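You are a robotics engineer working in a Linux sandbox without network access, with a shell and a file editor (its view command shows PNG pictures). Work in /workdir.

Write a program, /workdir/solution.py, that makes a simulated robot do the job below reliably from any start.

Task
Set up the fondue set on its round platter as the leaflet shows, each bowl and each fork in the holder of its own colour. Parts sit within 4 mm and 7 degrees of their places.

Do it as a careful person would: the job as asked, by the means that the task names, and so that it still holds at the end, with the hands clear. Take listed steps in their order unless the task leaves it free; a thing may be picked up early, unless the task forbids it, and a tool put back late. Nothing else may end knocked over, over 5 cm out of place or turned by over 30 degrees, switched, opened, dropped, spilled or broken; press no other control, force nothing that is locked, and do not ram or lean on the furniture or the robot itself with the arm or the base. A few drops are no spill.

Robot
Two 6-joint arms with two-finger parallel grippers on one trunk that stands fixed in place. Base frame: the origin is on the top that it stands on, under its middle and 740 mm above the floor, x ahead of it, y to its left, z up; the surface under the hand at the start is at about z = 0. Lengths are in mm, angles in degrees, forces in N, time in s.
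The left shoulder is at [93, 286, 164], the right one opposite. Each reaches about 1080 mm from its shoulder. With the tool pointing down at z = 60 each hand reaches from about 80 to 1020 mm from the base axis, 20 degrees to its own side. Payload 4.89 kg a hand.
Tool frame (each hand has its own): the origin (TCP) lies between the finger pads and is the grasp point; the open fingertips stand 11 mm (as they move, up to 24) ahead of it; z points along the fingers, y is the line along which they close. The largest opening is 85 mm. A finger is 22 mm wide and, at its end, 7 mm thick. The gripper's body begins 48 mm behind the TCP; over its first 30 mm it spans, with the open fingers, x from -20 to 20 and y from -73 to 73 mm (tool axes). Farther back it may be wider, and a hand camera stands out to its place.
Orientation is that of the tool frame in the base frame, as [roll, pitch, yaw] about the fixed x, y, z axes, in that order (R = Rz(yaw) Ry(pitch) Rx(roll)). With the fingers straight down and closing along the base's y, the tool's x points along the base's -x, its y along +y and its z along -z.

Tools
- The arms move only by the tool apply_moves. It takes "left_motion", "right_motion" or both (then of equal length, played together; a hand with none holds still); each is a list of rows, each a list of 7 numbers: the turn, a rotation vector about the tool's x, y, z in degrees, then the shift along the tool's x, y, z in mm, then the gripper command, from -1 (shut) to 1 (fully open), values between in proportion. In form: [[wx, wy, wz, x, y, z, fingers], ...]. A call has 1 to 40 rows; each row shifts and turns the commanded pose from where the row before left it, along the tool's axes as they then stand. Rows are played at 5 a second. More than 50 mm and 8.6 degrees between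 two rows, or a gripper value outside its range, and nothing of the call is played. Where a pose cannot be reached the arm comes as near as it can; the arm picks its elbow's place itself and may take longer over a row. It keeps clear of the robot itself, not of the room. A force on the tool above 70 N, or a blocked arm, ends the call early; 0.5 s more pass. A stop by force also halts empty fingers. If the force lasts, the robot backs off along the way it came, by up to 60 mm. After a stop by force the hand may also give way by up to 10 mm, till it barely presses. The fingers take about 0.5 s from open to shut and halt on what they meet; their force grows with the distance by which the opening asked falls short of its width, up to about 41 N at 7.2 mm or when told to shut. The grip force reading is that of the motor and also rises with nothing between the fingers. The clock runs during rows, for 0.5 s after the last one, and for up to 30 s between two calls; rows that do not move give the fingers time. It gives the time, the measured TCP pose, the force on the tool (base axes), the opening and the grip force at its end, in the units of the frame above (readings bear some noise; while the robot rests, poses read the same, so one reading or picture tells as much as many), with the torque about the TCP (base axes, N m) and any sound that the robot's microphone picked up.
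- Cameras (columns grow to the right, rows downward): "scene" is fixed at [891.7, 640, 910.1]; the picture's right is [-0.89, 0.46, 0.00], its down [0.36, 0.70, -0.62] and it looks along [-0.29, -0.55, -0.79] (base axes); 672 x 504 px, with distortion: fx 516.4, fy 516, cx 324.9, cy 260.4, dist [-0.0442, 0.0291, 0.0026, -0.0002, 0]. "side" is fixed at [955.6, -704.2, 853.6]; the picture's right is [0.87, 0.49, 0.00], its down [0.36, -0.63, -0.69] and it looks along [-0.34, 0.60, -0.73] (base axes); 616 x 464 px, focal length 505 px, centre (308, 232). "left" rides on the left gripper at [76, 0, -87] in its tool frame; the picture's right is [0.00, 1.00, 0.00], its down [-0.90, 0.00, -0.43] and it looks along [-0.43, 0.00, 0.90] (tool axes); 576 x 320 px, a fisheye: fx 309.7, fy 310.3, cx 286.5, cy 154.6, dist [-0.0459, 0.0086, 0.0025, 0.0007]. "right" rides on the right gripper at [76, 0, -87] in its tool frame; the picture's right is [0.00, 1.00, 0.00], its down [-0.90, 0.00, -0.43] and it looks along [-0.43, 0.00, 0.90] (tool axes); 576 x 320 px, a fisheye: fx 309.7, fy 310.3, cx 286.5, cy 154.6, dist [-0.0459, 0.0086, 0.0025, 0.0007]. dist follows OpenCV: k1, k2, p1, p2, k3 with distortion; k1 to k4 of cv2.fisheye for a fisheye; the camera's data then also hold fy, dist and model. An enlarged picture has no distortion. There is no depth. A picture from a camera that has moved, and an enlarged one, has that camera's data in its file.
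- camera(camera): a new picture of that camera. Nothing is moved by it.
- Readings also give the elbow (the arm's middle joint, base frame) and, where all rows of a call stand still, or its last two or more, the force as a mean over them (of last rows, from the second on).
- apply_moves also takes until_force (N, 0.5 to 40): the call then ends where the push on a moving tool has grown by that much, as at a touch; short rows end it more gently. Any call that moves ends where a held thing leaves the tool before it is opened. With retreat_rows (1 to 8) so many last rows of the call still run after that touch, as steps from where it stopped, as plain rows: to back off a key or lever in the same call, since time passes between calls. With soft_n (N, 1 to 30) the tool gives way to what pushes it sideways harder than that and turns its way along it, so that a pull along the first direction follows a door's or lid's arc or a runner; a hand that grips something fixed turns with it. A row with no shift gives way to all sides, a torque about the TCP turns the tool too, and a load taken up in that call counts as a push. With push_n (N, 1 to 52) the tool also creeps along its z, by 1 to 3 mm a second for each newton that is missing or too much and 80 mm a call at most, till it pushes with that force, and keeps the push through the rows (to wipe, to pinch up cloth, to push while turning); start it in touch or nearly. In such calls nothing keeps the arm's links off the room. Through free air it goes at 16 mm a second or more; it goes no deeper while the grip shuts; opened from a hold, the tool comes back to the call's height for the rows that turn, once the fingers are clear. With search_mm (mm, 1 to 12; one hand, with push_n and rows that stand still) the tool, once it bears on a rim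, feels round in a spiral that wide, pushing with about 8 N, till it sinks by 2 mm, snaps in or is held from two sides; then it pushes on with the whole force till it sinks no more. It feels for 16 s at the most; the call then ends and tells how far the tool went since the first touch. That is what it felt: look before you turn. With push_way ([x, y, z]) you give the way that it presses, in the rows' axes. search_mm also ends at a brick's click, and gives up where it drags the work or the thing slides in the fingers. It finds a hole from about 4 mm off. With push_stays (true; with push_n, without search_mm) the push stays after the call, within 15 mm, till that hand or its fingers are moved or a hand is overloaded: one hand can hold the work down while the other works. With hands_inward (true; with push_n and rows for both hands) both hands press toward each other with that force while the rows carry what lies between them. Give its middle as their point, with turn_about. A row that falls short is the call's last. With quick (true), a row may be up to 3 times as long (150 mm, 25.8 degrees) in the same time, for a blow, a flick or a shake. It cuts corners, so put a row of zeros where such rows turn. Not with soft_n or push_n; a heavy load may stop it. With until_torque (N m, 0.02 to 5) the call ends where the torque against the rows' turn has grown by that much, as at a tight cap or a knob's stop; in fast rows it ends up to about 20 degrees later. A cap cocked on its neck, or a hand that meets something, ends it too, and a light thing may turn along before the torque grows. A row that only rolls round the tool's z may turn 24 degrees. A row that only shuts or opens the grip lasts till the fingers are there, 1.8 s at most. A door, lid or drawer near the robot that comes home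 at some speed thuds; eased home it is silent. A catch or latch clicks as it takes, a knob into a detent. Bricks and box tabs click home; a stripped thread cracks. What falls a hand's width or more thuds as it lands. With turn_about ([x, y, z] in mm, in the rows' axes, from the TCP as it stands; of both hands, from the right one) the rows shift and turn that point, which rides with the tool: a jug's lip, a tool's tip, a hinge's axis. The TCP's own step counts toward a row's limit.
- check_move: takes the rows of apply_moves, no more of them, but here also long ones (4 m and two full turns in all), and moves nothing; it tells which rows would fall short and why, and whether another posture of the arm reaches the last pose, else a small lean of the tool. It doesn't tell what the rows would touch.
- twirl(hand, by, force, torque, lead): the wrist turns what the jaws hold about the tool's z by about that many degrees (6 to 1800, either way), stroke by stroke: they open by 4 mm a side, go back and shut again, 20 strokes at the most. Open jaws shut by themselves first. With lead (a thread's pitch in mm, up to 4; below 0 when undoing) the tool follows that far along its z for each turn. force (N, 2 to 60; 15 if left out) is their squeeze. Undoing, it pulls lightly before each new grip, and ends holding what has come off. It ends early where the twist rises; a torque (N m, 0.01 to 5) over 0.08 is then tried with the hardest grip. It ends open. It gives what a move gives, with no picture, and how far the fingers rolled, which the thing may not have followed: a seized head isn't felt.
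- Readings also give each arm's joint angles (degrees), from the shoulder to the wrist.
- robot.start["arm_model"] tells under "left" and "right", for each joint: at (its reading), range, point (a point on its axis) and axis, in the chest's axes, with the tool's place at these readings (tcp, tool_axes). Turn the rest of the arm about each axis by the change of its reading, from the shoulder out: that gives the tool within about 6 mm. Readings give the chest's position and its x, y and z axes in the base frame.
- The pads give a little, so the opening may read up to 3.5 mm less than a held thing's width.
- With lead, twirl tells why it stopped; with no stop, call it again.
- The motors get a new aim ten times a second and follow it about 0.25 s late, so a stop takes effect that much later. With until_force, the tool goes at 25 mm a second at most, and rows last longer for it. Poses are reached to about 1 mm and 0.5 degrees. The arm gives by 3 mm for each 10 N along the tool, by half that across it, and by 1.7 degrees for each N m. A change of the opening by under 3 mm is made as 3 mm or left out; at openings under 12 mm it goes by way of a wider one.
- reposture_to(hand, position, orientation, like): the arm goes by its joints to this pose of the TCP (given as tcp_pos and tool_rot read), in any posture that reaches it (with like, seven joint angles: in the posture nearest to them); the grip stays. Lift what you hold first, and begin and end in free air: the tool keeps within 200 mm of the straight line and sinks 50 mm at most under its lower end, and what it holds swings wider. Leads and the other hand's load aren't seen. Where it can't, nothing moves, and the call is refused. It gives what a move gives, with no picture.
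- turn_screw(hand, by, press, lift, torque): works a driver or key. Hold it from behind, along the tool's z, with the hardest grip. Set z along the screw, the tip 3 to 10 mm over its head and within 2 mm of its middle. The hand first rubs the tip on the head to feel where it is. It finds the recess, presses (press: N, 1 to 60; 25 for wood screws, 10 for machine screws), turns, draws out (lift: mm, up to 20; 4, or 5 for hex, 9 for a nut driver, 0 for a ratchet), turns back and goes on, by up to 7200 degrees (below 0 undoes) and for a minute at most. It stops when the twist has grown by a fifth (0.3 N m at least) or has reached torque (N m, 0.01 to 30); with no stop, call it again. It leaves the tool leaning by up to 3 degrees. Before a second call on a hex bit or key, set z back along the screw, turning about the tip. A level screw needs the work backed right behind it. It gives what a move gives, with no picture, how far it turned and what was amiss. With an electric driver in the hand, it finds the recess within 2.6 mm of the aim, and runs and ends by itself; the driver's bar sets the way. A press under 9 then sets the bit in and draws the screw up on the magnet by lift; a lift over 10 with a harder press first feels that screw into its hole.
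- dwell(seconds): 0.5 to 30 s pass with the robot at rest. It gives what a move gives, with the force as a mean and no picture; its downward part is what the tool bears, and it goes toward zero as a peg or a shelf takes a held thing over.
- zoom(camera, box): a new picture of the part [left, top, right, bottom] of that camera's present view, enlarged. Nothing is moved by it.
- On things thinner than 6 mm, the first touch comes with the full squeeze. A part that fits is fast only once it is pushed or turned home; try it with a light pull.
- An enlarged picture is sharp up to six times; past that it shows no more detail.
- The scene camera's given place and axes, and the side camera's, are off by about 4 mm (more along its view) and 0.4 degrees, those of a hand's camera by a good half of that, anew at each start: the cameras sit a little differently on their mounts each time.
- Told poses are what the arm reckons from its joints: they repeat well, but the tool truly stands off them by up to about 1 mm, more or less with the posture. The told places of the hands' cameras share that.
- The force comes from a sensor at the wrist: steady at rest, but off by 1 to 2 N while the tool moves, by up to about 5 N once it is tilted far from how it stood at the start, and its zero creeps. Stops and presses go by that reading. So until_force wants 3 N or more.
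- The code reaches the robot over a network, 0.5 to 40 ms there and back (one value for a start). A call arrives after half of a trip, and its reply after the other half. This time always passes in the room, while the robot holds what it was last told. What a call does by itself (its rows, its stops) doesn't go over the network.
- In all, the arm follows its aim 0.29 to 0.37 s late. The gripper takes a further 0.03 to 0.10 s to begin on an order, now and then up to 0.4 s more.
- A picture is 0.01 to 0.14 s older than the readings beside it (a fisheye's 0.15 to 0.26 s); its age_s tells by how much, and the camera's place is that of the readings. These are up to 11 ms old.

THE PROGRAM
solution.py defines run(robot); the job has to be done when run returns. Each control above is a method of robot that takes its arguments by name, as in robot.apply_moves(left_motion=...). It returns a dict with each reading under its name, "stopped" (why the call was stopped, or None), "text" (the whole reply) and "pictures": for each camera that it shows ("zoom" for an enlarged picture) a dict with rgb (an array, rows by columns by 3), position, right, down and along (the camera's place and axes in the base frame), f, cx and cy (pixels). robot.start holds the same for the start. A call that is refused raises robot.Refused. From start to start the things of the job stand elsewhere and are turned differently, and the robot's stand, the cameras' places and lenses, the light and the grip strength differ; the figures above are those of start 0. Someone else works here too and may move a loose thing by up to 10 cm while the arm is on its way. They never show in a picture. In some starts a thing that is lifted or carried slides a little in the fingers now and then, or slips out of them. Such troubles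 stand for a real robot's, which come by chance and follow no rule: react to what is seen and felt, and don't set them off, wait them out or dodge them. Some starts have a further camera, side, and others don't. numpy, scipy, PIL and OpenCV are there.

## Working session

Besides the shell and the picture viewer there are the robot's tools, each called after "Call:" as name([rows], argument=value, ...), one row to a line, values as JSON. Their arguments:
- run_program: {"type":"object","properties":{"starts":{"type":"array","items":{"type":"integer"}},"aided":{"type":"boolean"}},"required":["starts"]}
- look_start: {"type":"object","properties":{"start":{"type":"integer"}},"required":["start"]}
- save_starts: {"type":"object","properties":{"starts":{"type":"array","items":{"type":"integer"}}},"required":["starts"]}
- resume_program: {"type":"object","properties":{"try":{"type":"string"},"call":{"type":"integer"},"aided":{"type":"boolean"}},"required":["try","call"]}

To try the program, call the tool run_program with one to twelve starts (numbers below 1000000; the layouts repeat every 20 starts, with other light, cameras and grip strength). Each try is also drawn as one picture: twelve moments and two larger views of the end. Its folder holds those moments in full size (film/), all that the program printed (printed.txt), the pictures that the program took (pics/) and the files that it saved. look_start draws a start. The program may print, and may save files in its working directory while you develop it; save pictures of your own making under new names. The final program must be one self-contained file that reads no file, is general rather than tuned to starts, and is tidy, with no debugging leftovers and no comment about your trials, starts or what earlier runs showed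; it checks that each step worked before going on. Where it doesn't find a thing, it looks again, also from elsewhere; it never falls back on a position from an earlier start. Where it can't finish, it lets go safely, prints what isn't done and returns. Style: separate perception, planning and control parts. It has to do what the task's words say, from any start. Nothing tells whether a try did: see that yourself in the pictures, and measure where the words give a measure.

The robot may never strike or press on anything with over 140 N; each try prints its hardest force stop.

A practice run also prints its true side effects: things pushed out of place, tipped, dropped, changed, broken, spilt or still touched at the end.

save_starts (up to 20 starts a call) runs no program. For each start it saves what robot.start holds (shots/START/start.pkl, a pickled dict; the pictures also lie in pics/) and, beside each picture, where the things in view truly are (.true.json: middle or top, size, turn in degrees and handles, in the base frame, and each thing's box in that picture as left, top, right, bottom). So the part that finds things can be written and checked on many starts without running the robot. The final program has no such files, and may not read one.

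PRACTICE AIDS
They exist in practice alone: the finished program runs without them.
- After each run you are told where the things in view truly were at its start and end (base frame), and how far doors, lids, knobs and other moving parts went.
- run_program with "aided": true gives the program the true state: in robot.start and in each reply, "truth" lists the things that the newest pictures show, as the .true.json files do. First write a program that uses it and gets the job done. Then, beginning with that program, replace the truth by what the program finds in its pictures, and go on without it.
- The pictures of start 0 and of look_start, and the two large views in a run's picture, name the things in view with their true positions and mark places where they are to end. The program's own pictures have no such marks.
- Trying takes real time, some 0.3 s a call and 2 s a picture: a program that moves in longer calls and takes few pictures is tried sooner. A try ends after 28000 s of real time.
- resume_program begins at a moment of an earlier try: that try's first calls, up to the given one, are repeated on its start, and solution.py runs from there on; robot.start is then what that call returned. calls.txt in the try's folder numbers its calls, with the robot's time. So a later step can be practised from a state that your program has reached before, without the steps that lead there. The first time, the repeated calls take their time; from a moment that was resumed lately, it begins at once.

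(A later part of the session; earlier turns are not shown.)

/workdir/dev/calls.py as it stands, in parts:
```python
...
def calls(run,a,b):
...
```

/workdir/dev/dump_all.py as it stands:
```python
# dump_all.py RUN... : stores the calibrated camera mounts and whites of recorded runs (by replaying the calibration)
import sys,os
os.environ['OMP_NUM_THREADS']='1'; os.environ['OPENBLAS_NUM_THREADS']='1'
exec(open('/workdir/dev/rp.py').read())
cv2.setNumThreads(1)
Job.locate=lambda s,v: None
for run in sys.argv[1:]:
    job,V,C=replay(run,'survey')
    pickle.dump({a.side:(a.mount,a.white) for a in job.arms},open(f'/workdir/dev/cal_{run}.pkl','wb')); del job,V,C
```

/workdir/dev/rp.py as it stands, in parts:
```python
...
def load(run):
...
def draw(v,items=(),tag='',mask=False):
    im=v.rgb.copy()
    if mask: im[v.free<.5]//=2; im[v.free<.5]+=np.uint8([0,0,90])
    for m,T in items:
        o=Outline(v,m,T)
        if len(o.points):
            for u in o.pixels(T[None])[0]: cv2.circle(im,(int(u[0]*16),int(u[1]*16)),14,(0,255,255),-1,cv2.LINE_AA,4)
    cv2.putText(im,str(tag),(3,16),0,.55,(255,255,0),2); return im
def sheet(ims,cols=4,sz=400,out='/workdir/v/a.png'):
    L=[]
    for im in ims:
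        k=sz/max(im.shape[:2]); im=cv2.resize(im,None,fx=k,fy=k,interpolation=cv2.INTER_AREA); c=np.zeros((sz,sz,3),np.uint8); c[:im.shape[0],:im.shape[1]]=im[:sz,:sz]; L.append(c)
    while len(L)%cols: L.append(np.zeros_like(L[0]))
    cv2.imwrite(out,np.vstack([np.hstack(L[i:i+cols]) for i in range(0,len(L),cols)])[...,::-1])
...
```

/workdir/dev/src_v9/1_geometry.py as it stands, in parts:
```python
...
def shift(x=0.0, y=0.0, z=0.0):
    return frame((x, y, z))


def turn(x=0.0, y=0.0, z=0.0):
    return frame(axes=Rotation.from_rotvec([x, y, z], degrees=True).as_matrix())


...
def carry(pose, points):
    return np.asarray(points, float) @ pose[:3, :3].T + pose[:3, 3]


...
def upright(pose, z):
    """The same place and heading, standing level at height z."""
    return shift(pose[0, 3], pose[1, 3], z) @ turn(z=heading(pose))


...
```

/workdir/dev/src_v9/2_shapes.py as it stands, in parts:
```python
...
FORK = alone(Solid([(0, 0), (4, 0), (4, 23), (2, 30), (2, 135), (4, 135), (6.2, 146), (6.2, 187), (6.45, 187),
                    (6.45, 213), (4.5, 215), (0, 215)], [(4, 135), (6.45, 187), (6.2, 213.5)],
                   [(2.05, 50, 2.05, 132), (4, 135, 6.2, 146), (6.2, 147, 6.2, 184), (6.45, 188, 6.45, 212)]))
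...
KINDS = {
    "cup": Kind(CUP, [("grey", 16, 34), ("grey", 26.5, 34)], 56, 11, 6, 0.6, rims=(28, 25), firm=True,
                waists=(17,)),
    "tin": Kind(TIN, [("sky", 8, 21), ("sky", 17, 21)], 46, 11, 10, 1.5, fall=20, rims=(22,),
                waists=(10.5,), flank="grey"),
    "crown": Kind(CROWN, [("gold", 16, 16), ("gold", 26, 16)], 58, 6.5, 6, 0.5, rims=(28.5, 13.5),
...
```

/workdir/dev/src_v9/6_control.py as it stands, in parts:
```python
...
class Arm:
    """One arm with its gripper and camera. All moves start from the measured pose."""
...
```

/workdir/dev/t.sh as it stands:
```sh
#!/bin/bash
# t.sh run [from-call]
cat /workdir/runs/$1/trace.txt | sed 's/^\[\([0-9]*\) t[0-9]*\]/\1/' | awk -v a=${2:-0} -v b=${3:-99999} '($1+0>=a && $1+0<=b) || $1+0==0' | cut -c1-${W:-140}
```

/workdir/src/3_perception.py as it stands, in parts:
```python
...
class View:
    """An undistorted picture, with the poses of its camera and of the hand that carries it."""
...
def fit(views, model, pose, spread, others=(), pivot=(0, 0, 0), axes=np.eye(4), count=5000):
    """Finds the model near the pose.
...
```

```bash
cd /workdir; W=150 dev/t.sh 058_start414 | grep -v -E "there\?|board|stock|platter \(|walls|confirm|at grip|lifted|gap "
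```

```text
32   spot yellow fork 0 (561.2 441.7 7.3 h-0.0 t0.0) 0.37 0.98
32   spot red fork 0 (638.2 442.4 6.4 h0.0 t0.0) 0.4 0.99
32   spot green fork 0 (715.0 442.3 8.2 h-0.0 t0.0) 0.39 0.98
32   spot purple fork 0 (676.4 442.2 11.1 h-0.0 t0.0) 0.39 0.99
32   spot blue fork 0 (599.6 442.1 6.8 h-0.0 t0.0) 0.4 0.99
34 grip yellow fork (561.2 441.7 203.9 h-0.0 t0.0) 0.0
38 inspect yellow fork (543.4 441.9 10.9 h0.0 t5.1) [44.1 61.5] 0.99
38 grip yellow fork (561.1 442.0 206.7 h0.0 t5.1) -5.0
43 seat (607.1 -113.3 218.8 h-44.3 t0.2) 0.0
44 DROP yellow fork 25 41 (717.4 15.1 103.8 h-34.4 t14.2)
44 MISHAP yellow fork dropped
75   spot red fork 0 (638.5 442.3 10.5 h0.0 t0.0) 0.36 0.99
75   spot green fork 0 (716.4 441.2 6.8 h0.0 t0.0) 0.43 0.98
75   spot purple fork 0 (676.6 441.8 6.5 h-0.0 t0.0) 0.48 0.99
75   spot blue fork 0 (600.5 442.0 9.8 h0.0 t0.0) 0.43 0.99
75 MISHAP yellow fork it was not found
108   spot yellow fork 0 (610.3 -208.2 8.4 h0.0 t0.0) 0.25 0.48
108   spot red fork 0 (638.2 442.3 10.5 h0.0 t0.0) 0.35 0.99
108   spot green fork 0 (716.9 444.3 4.6 h-0.0 t0.0) 0.37 0.98
108   spot purple fork 0 (674.9 442.2 8.9 h0.0 t0.0) 0.41 0.99
108   spot blue fork 0 (600.1 442.3 9.3 h-0.0 t0.0) 0.38 0.99
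108 grip yellow fork (610.3 -208.2 205.0 h15.0 t0.0) 0.0
112 inspect yellow fork (616.0 -172.1 15.5 h0.2 t8.2) [ 8.8 15.3] 0.01
112 MISHAP yellow fork it is not where it was seen
145   spot red fork 0 (638.3 442.4 10.1 h0.0 t0.0) 0.41 0.99
145   spot green fork 0 (716.1 442.9 6.2 h-0.0 t0.0) 0.37 0.98
145   spot purple fork 0 (676.4 442.4 10.4 h-0.0 t0.0) 0.42 0.99
145   spot blue fork 0 (600.3 442.3 9.4 h0.0 t0.0) 0.42 0.99
147 grip red fork (638.3 442.4 206.7 h0.0 t0.0) 0.0
151 inspect red fork (619.2 441.6 11.4 h0.0 t5.2) [48.2 50.7] 0.99
151 grip red fork (636.9 442.0 207.2 h0.0 t5.2) -4.99
156 seat (468.5 -62.2 218.8 h-56.1 t0.2) 0.0
157 DROP red fork 33 40 (458.6 -27.4 103.0 h-53.6 t8.4)
157 MISHAP red fork dropped
188   spot yellow fork 2 (744.3 7.7 98.0 h151.7 t109.1) 0.36 0.45
188   spot red fork 2 (472.0 26.2 69.9 h-100.0 t104.6) 0.42 1.0
188   spot green fork 0 (716.4 441.5 6.1 h0.0 t0.0) 0.43 0.98
188   spot purple fork 0 (677.1 441.8 6.1 h0.0 t0.0) 0.46 0.99
188   spot blue fork 0 (600.2 442.0 10.7 h-0.0 t0.0) 0.47 0.99
188 grip red fork (445.7 -122.8 51.4 h-100.0 t14.6) 3.55
192 inspect red fork (470.8 26.3 70.2 h-99.9 t104.3) [39.8 53.6] 0.99
192 grip red fork (444.7 -122.8 52.7 h-99.9 t14.3) -1.54
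201 presented (586.3 -48.1 219.6 h35.5 t0.3) [569.1 -59.5 370.8]
201 grip red fork (583.6 -45.3 416.4 h-54.5 t10.3) 4.76
205 inspect red fork (587.4 -47.6 218.8 h35.5 t0.7) [48.5 42.2] 0.99
205 grip red fork (582.7 -48.4 415.6 h-9.5 t10.5) 4.86
209 inspect red fork (584.6 -45.5 218.7 h35.5 t0.9) [37.2 23.8] 0.99
209 grip red fork (584.0 -46.0 415.6 h-54.5 t9.2) 4.83
213 inspect red fork (586.1 -45.8 219.8 h35.5 t0.8) [27.4 42. ] 0.99
213 grip red fork (583.5 -45.8 416.6 h-54.5 t9.6) -0.17
220 seat (467.2 -60.1 219.2 h-56.7 t10.1) 0.0
237   verify (3.2 2.8 0.2 h0.3 t7.6) 0.48 0.98
237 MISHAP red fork it does not sit in its place
268   spot yellow fork 0 (610.6 -208.4 8.0 h0.0 t0.0) 0.25 0.49
268   spot red fork 1 (470.7 -58.9 22.5 h-146.0 t7.7) 0.37 0.99
268   spot red fork 1 (471.0 -58.9 21.9 h-146.0 t7.7) 0.38 0.99
268   spot green fork 0 (717.2 444.2 4.6 h0.0 t0.0) 0.35 0.98
268   spot purple fork 0 (675.4 442.2 8.3 h0.0 t0.0) 0.41 0.99
268   spot blue fork 0 (600.4 442.3 9.3 h0.0 t0.0) 0.39 0.99
268 grip red fork (463.2 -84.2 216.7 h78.7 t7.7) 0.22
272 inspect red fork (469.5 -59.5 20.8 h-146.0 t7.4) [59.6 58.5] 0.99
272 grip red fork (463.5 -84.0 215.7 h78.7 t7.4) -4.87
277 seat (468.6 -62.2 218.6 h33.7 t0.2) 0.0
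294   verify (-0.4 -0.3 0.0 h-0.1 t3.5) 0.53 0.98
296 grip green fork (717.2 444.2 201.2 h0.0 t0.0) 0.0
300 inspect green fork (695.8 442.0 11.1 h0.0 t5.0) [42.6 43.8] 0.99
300 grip green fork (713.1 442.1 206.9 h0.0 t5.0) -5.0
305 seat (698.3 2.7 219.8 h-32.3 t0.2) 0.0
306 DROP green fork 22 32 (697.9 62.1 104.6 h-28.3 t13.8)
306 MISHAP green fork dropped
337   spot green fork 0 (245.1 570.3 5.5 h0.0 t0.0) 0.21 0.81
337   spot green fork 2 (704.1 156.3 1.8 h175.8 t88.8) 0.36 0.96
337   spot green fork 2 (704.0 156.2 1.7 h175.7 t88.7) 0.36 0.96
337   spot purple fork 0 (676.3 442.2 11.1 h-0.0 t0.0) 0.41 0.99
337   spot blue fork 0 (600.4 442.2 10.1 h0.0 t0.0) 0.42 0.99
339 grip green fork (497.5 171.6 26.2 h-4.3 t8.7) 1129.5
343 inspect green fork (704.8 153.3 6.4 h175.8 t89.7) [36.6 40.5] 0.99
343 grip green fork (498.3 168.4 29.6 h-4.2 t30.0) 2189.78
347 inspect green fork (704.7 153.7 5.4 h175.9 t89.4) [36.6 40.7] 0.99
347 grip green fork (498.2 168.4 29.6 h-4.1 t30.0) 2184.78
351 inspect green fork (704.9 153.5 3.5 h175.9 t89.1) [34.9 42.5] 0.99
351 grip green fork (498.5 168.4 29.6 h-4.1 t30.0) 2184.78
355 inspect green fork (705.1 153.6 5.8 h175.9 t89.7) [37.1 38.4] 0.99
355 grip green fork (494.6 168.7 28.8 h-4.1 t40.0) 2193.76
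359 shoved (480.2 162.8 27.8 h-94.1 t0.0) [505.7 167.7  27.8] [480.3 162.3  30.4]
388   spot yellow fork 2 (744.2 6.8 97.4 h151.0 t108.4) 0.36 0.46
388   spot green fork 0 (234.1 593.8 15.5 h-0.0 t0.0) 0.23 0.72
388   spot green fork 2 (702.9 155.9 3.1 h175.9 t89.3) 0.39 0.94
388   spot purple fork 0 (676.8 441.7 8.8 h-0.0 t0.0) 0.53 0.98
388   spot blue fork 0 (600.4 441.9 10.7 h-0.0 t0.0) 0.46 0.99
390 grip green fork (496.1 170.7 25.7 h-4.1 t9.3) 1131.35
394 inspect green fork (703.4 154.3 8.5 h175.9 t89.6) [35.6 37.7] 0.99
394 grip green fork (497.6 169.2 27.8 h-4.1 t10.0) 2168.58
398 inspect green fork (703.4 154.1 8.6 h175.8 t89.6) [34.3 36.6] 0.99
398 grip green fork (497.6 169.1 27.8 h-4.2 t10.0) 2163.64
402 inspect green fork (702.7 152.1 3.8 h175.2 t88.0) [34.7 35.7] 0.99
402 grip green fork (499.5 169.2 26.6 h-4.8 t0.0) 1134.01
406 inspect green fork (705.6 152.5 4.5 h175.9 t89.5) [36.  39.4] 0.99
406 grip green fork (495.2 167.6 28.8 h-4.1 t40.0) 2205.12
406 MISHAP green fork it is wedged in
437   spot yellow fork 0 (611.3 -208.2 7.7 h0.0 t0.0) 0.25 0.48
437   spot green fork 0 (267.6 523.2 9.0 h0.0 t0.0) 0.23 0.63
437   spot green fork 2 (702.6 153.8 -1.2 h176.0 t89.7) 0.33 0.84
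437   spot green fork 2 (702.7 153.7 -1.3 h175.9 t89.7) 0.33 0.84
437   spot purple fork 0 (675.4 442.4 7.8 h0.0 t0.0) 0.41 0.99
437   spot blue fork 0 (600.3 442.4 8.8 h-0.0 t0.0) 0.4 0.99
439 grip purple fork (675.4 442.4 204.4 h0.0 t0.0) 0.0
443 inspect purple fork (657.8 442.1 11.1 h-0.0 t5.0) [44.3 53. ] 0.99
443 grip purple fork (674.8 442.1 207.0 h-0.0 t5.0) -5.0
448 seat (474.3 85.9 218.4 h-38.4 t0.2) 0.0
449 DROP purple fork 11 31 (583.9 292.5 102.6 h-16.0 t13.3)
449 MISHAP purple fork dropped
480   spot green fork 0 (249.4 565.3 9.1 h0.0 t0.0) 0.25 0.84
480   spot green fork 2 (703.8 155.8 3.4 h175.9 t89.2) 0.35 0.98
480   spot purple fork 2 (594.3 341.1 16.2 h-158.0 t88.9) 0.4 0.98
480   spot purple fork 2 (593.9 341.1 16.8 h-158.0 t89.2) 0.41 0.99
480   spot blue fork 0 (599.6 442.3 6.3 h0.0 t0.0) 0.4 0.99
482 grip purple fork (454.2 284.5 39.2 h-158.0 t0.8) 1.34
486 inspect purple fork (594.8 340.6 -0.6 h-157.8 t84.5) [27.7 43.9] 0.99
486 grip purple fork (405.5 263.2 39.2 h-157.8 t4.5) 86.92
490 inspect purple fork (593.9 337.7 -8.8 h-158.0 t82.4) [39.4 41.9] 0.99
490 grip purple fork (405.7 261.6 38.4 h-158.0 t2.4) 81.83
497 lay down (451.8 319.9 18.9 h-20.0 t90.0) (646.4 249.0 39.2 h-20.0 t10.2) 0.0
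499     laid [-0.1 -0.1  0.1]
529   spot yellow fork 2 (744.2 6.9 97.5 h151.1 t108.5) 0.35 0.49
529   spot green fork 0 (234.3 593.9 16.3 h-0.0 t0.0) 0.25 0.67
529   spot green fork 2 (702.9 155.6 -0.4 h175.8 t88.4) 0.4 0.94
529   spot purple fork 2 (451.9 321.8 19.1 h-20.0 t90.6) 0.31 0.99
529   spot purple fork 2 (453.0 322.4 16.7 h-20.0 t91.4) 0.32 0.99
529   spot purple fork 3 (452.6 325.3 22.9 h-20.0 t91.3) 0.34 1.0
529   spot blue fork 0 (600.2 442.1 10.5 h0.0 t0.0) 0.44 0.99
531 grip purple fork (594.9 273.4 39.7 h-20.0 t1.3) 0.0
535 inspect purple fork (454.0 325.2 10.0 h-20.3 t89.1) [32.1 40.5] 0.99
535 grip purple fork (595.3 273.0 32.7 h-20.3 t0.9) 995.0
543 shoved (665.4 239.6 34.9 h-20.3 t0.0) [640.2 233.   34.9] [664.4 239.5  36.2]
572   spot yellow fork 0 (611.1 -207.4 4.5 h-0.0 t0.0) 0.25 0.49
572   spot green fork 2 (700.1 176.7 51.4 h-178.7 t101.7) 0.3 0.66
572   spot green fork 2 (702.7 153.9 -1.6 h176.0 t89.6) 0.34 0.84
572   spot purple fork 2 (452.1 321.5 18.8 h-20.0 t90.5) 0.29 1.0
572   spot blue fork 0 (600.3 442.4 9.7 h0.0 t0.0) 0.37 0.99
Traceback (most recent call last):
  File "solution.py", line 2228, in run
    try: _run(_REC[0])
         ~~~~^^^^^^^^^
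  File "solution.py", line 2175, in run
    job.assemble()
    ~~~~~~~~~~~~^^
  File "solution.py", line 2093, in assemble
    self.install(part)
    ~~~~~~~~~~~~^^^^^^
  File "solution.py", line 2063, in install
    self.take_turn(arm)
    ~~~~~~~~~~~~~~^^^^^
  File "solution.py", line 1643, in take_turn
    self.park(self.other(arm))
    ~~~~~~~~~^^^^^^^^^^^^^^^^^
  File "solution.py", line 1638, in park
    self.rise(arm)
    ~~~~~~~~~^^^^^
  File "solution.py", line 1634, in rise
    arm.move(way_up(arm.limb, arm.pose, 330), rest=0)
    ~~~~~~~~^^^^^^^^^^^^^^^^^^^^^^^^^^^^^^^^^^^^^^^^^
  File "solution.py", line 1571, in move
    stop = self._play(self._steps(goals, stride, swing) + [np.zeros(6)] * rest)
  File "solution.py", line 1550, in _play
    self.reading = self.robot.apply_moves(**motion, **options)
                   ~~~~~~~~~~~~~~~~~~~~~~^^^^^^^^^^^^^^^^^^^^^
  File "solution.py", line 2215, in call
```

View /workdir/runs/058_start414/film.png

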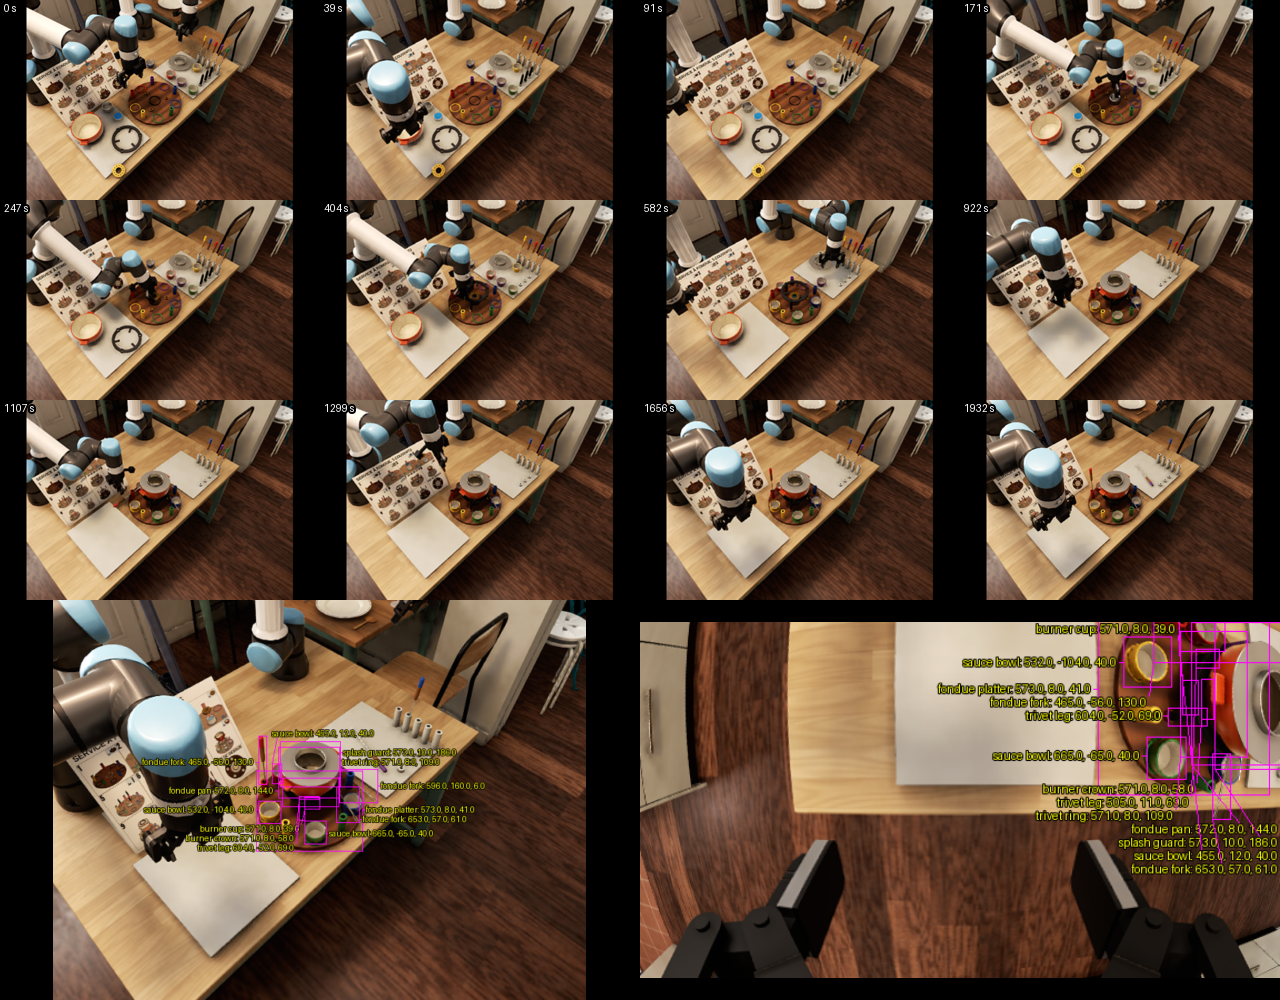

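```bash
cd /workdir; cat dev/hl.py; cat > /tmp/t.py <<'E'
exec(open('/workdir/dev/rp.py').read())
sys.path.insert(0,'/workdir/dev'); from calls import calls
def getviews(run,cal,ns):
    class R: start=pickle.load(open('/workdir/shots/0/start.pkl','rb'))
    out=[]
    for n,(name,kw,rep) in calls(run,min(ns),max(ns)):
        if n in ns:
            a=Arm(R,kw['camera']); a.reading=rep; p=rep['pictures']['zoom']; p['rgb']=cv2.imdecode(p['rgb'],1)
            m,w=cal[a.side] if cal else (a.mount,a.white)
            out.append(View(p,a.pose,m,a.opening,w))
    return out
k=KINDS['fork']; cal=pickle.load(open('/workdir/dev/cal_053_start414.pkl','rb')); ims=[]
def lying(x,y,z,h,t): return shift(x,y,z)@turn(z=h)@turn(y=t)
for run,c,n,P,floor in [('058_start414',cal,486,(594.8,340.6,-0.6,-157.8,84.5),12),('058_start414',cal,490,(593.9,337.7,-8.8,-158,82.4),12),('058_start414',cal,535,(454,325.2,10,-20.3,89.1),12),
   ('058_start414',cal,343,(704.8,153.3,6.4,175.8,89.7),0),('058_start414',cal,402,(702.7,152.1,3.8,175.2,88),0),
   ('057_start511',None,38,(584.5,259.7,29.8,161.3,93.3),12),('057_start511',None,87,(596.9,220.8,30.6,141.9,92.9),12),('057_start511',None,137,(598.2,221.5,29.8,142.6,92.9),12)]:
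    vs=getviews(run,c,(n-2,n)); T=lying(*P); f=fit(vs,FORK,T,(1,1,1,.5,.5,0),(),(0,0,208),T,500)
    w=T@shift(z=151); line=[n,'free %.2f wz %.1f'%(f.score,carry(f.pose,(0,0,151))[2])]
    for z in (0,12):
      for slope in (0,1.6):
        F=upright(w,z+k.radius)@turn(y=90-slope)@shift(z=-151); g=fit(vs,FORK,F,(6,6,0,0,0,3),(),(0,0,151))
        line.append(f'| z{z} s{slope} {g.score:.2f} {np.round(g.scores,2)}')
        if z==floor and slope==0: ims+=[draw(v,[(FORK,g.pose)],n) for v in vs]
    print(*line)
sheet(ims[:6]+ims[10:12],4,380)
E
python3 /tmp/t.py
```

```text
exec(open('/workdir/dev/rp.py').read())
def mkview(d):
    v=View.__new__(View); v.image=d['rgb'].astype(np.float32); v.size=np.array(v.image.shape[1::-1]); v.focal=d['f']; v.centre=d['c']
    v.tool,v.mount,v.opening,v.white=d['tool'],d['mount'],d['opening'],d['white']; v._fields={}; v._paints={}; return v
def held(sort=None):
    for f in sorted(glob.glob('/workdir/dev/held_*.pkl')):
        for d in pickle.load(open(f,'rb')):
            if sort in(None,d['sort']): d['run']=f.split('held_')[1][:-4]; d['views']=[mkview(v) for v in d['views']]; yield d
import re
def rviews(run,ks=None):
    """calibrated views of a recording (needs dev/dump_all.py)"""
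    C=load(run)
    if 'left' not in C[0][2].get('pictures',{}): C[0][2].update({k:v for k,v in pickle.load(open('/workdir/shots/0/start.pkl','rb')).items() if k in('pictures','arm_model')})
    cal=pickle.load(open(f'/workdir/dev/cal_{run}.pkl','rb')); arms={h:Arm(Fake(C),h) for h in cal}; V={}
    for i,(n,kw,rep) in enumerate(C):
        if n=='apply_moves':
            for h in arms:
                if h+'_motion' in kw: arms[h].reading=rep
        if n=='zoom' and (ks is None or i in ks):
            p=rep['pictures']['zoom']; a=arms[kw['camera']]; m,w=cal[a.side]
            V[i]=View(p,a.pose,m,a.opening,w); V[i].side=a.side
    return V
def tr(run,pat):
    """(call, pose, line) of trace lines that match"""
    out=[]
    for l in open(f'/workdir/runs/{run}/trace.txt'):
        if re.search(pat,l):
            m=re.search(r'\((\S+) (\S+) (\S+) h(\S+) t',l); x=[float(a) for a in m.groups()] if m else [0]*4
            out.append((int(l[1:].split()[0]),shift(*x[:3])@turn(z=x[3]),l.strip()))
    return out
def truth_at(run,n,name,_c={}):
    if run not in _c:
        f=open(f'/workdir/runs/{run}/calls.pkl','rb'); L=[]
        while True:
            try: r=pickle.load(f)[2]
            except Exception: break
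            T=r.get('truth') or []; L.append(T.get('things',[]) if isinstance(T,dict) else T)
        _c[run]=L
    for k in range(n,-1,-1):
        t=[t for t in _c[run][k] if name in t['name']]
        if t: return t
def crop(v,p,r=70,items=(),tag=''):
    p=np.array(p,float); u=v.project(p[None])[0]; s=v.scale(p)*r
    M=np.float32([[200/s,0,200-u[0]*200/s],[0,200/s,200-u[1]*200/s]]); im=cv2.warpAffine(v.rgb,M,(400,400))
    for m,T in items:
        o=Outline(v,m,T)
        if len(o.points):
            for w in o.pixels(T[None])[0]: cv2.circle(im,tuple(int(a) for a in M@[*w,1]),1,(0,255,255),-1)
    cv2.putText(im,str(tag),(3,16),0,.55,(255,255,0),2); return im
def crops(run,a,b,p,r=70,items=(),most=4):
    V=rviews(run,set(range(a,b+1))); L=[(k,v) for k,v in V.items() if v.shows(np.array([p],float))[0]]
    return [crop(v,p,r,items,k) for k,v in L[:most]]Traceback (most recent call last):
  File "/tmp/t.py", line 17, in <module>
    vs=getviews(run,c,(n-2,n)); T=lying(*P); f=fit(vs,FORK,T,(1,1,1,.5,.5,0),(),(0,0,208),T,500)
  File "/tmp/t.py", line 10, in getviews
    out.append(View(p,a.pose,m,a.opening,w))
                      ^^^^^^
  File "/workdir/src/6_control.py", line 35, in pose
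    axes = Rotation.from_euler("xyz", self._read("tool_rot"), degrees=True).as_matrix()
                                      ~~~~~~~~~~^^^^^^^^^^^^
  File "/workdir/src/6_control.py", line 31, in _read
    return np.array(self.reading[f"{self.side}_{name}"], float)
                    ~~~~~~~~~~~~^^^^^^^^^^^^^^^^^^^^^^^
KeyError: 'left_tool_rot'
```

View /workdir/v/a.png

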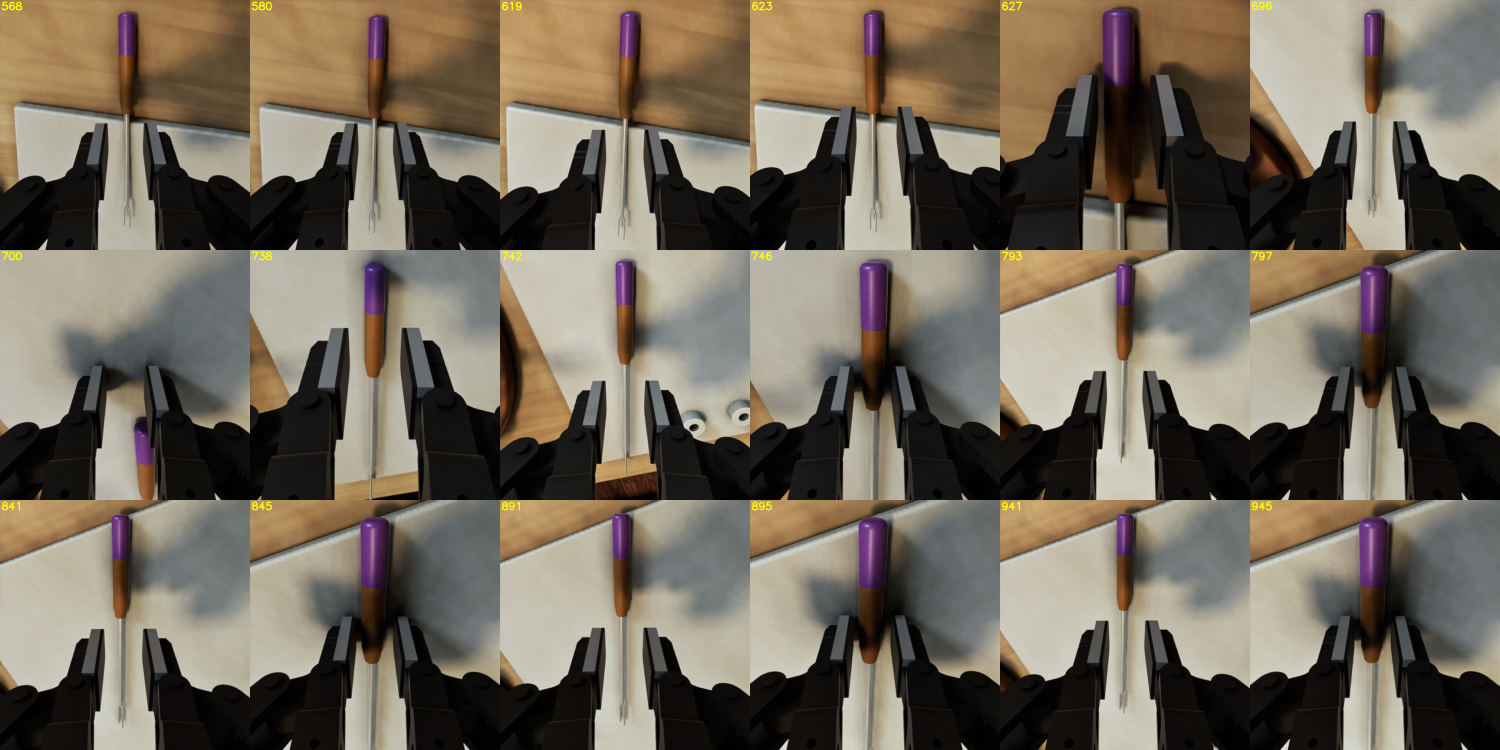

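```bash
cd /workdir; wc -l src/*.py; grep -n "array_equal(grip, planned)" src/*.py; grep -n "def grounded" -A32 src/3_perception.py
```

```text
    97 src/1_geometry.py
   291 src/2_shapes.py
   583 src/3_perception.py
   385 src/4_planning.py
   138 src/5_scene.py
   115 src/6_control.py
   508 src/7_job.py
  2117 total
src/4_planning.py:320:    picks = [(cost + 600 * (pose @ grip)[2, 1] ** 2 - 5 * np.array_equal(grip, planned)
src/7_job.py:226:            if has_room and (part.pose is seen and np.array_equal(grip, planned) or part.has_fallen and looks > 1):
476:def grounded(kind, pose):
477-    """The same pose; but a rod that lies about level on the table, a mat or the platter is set flat on it."""
478-    if kind.stand and abs(tilt(pose) - 90) < 5:
479-        waist = pose @ shift(z=kind.waists[0])
480-        for z in np.add((0, MAT_TOP, PLATTER_TOP), kind.radius):
481-            if abs(waist[2, 3] - z) < 5:
482-                return upright(waist, z) @ turn(y=90) @ shift(z=-kind.waists[0])
483-    return pose
484-
485-
486-def swung_fork(view, held):
487-    """A held fork's pose in the tool frame, swung between the pads to where its neck shows."""
488-    swings = np.outer(np.arange(-12, 12, 0.1), [0, 0, 0, *view.tool[:3, 1]])
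489-    poses = nudged(view.tool @ held, swings, carry(view.tool, (0, 0, 10)))
490-    for neck in outlines([view], NECK, view.tool @ held, ()):
491-        scores = neck.match(poses, 0.4)
492-        trace("  held fork", (inv(view.tool) @ poses[scores.argmax()] - held)[:3, 3], scores.max())
493-        if scores.max() > 0.25:
494-            return inv(view.tool) @ poses[scores.argmax()]
495-    return held
496-
497-
498-def held_pose(views, kind, held):
499-    """A held part's pose in the tool frame: about as it was, or else slid and turned between the pads."""
500-    tool, pivot = views[0].tool, carry(inv(held), (0, 0, 12))
501-    spreads = (((1.5, 3, 1.5, 2, 1, 1.5), (6, 3, 14, 4, 12, 3)) if kind.wall else
502-               ((1.5, 3, 1.5, 0.5, 3 if kind.stand else 1, 0), (6, 3, 14, 1, 12, 0)))
503-    still, slid = (fit(views, kind.model, tool @ held, spread, (), pivot, tool) for spread in spreads)
504-    trace("  held", *[x for f in (still, slid) for x in (carry(inv(tool) @ f.pose, pivot) - (0, 0, 12), rotation_vector(inv(tool) @ f.pose @ inv(held)), f.score)])
505-    return inv(tool) @ (slid if slid.score > still.score + 0.04 else still).pose
506-
507-
508-def seated_fit(view, kind, paint, seat, others):
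```

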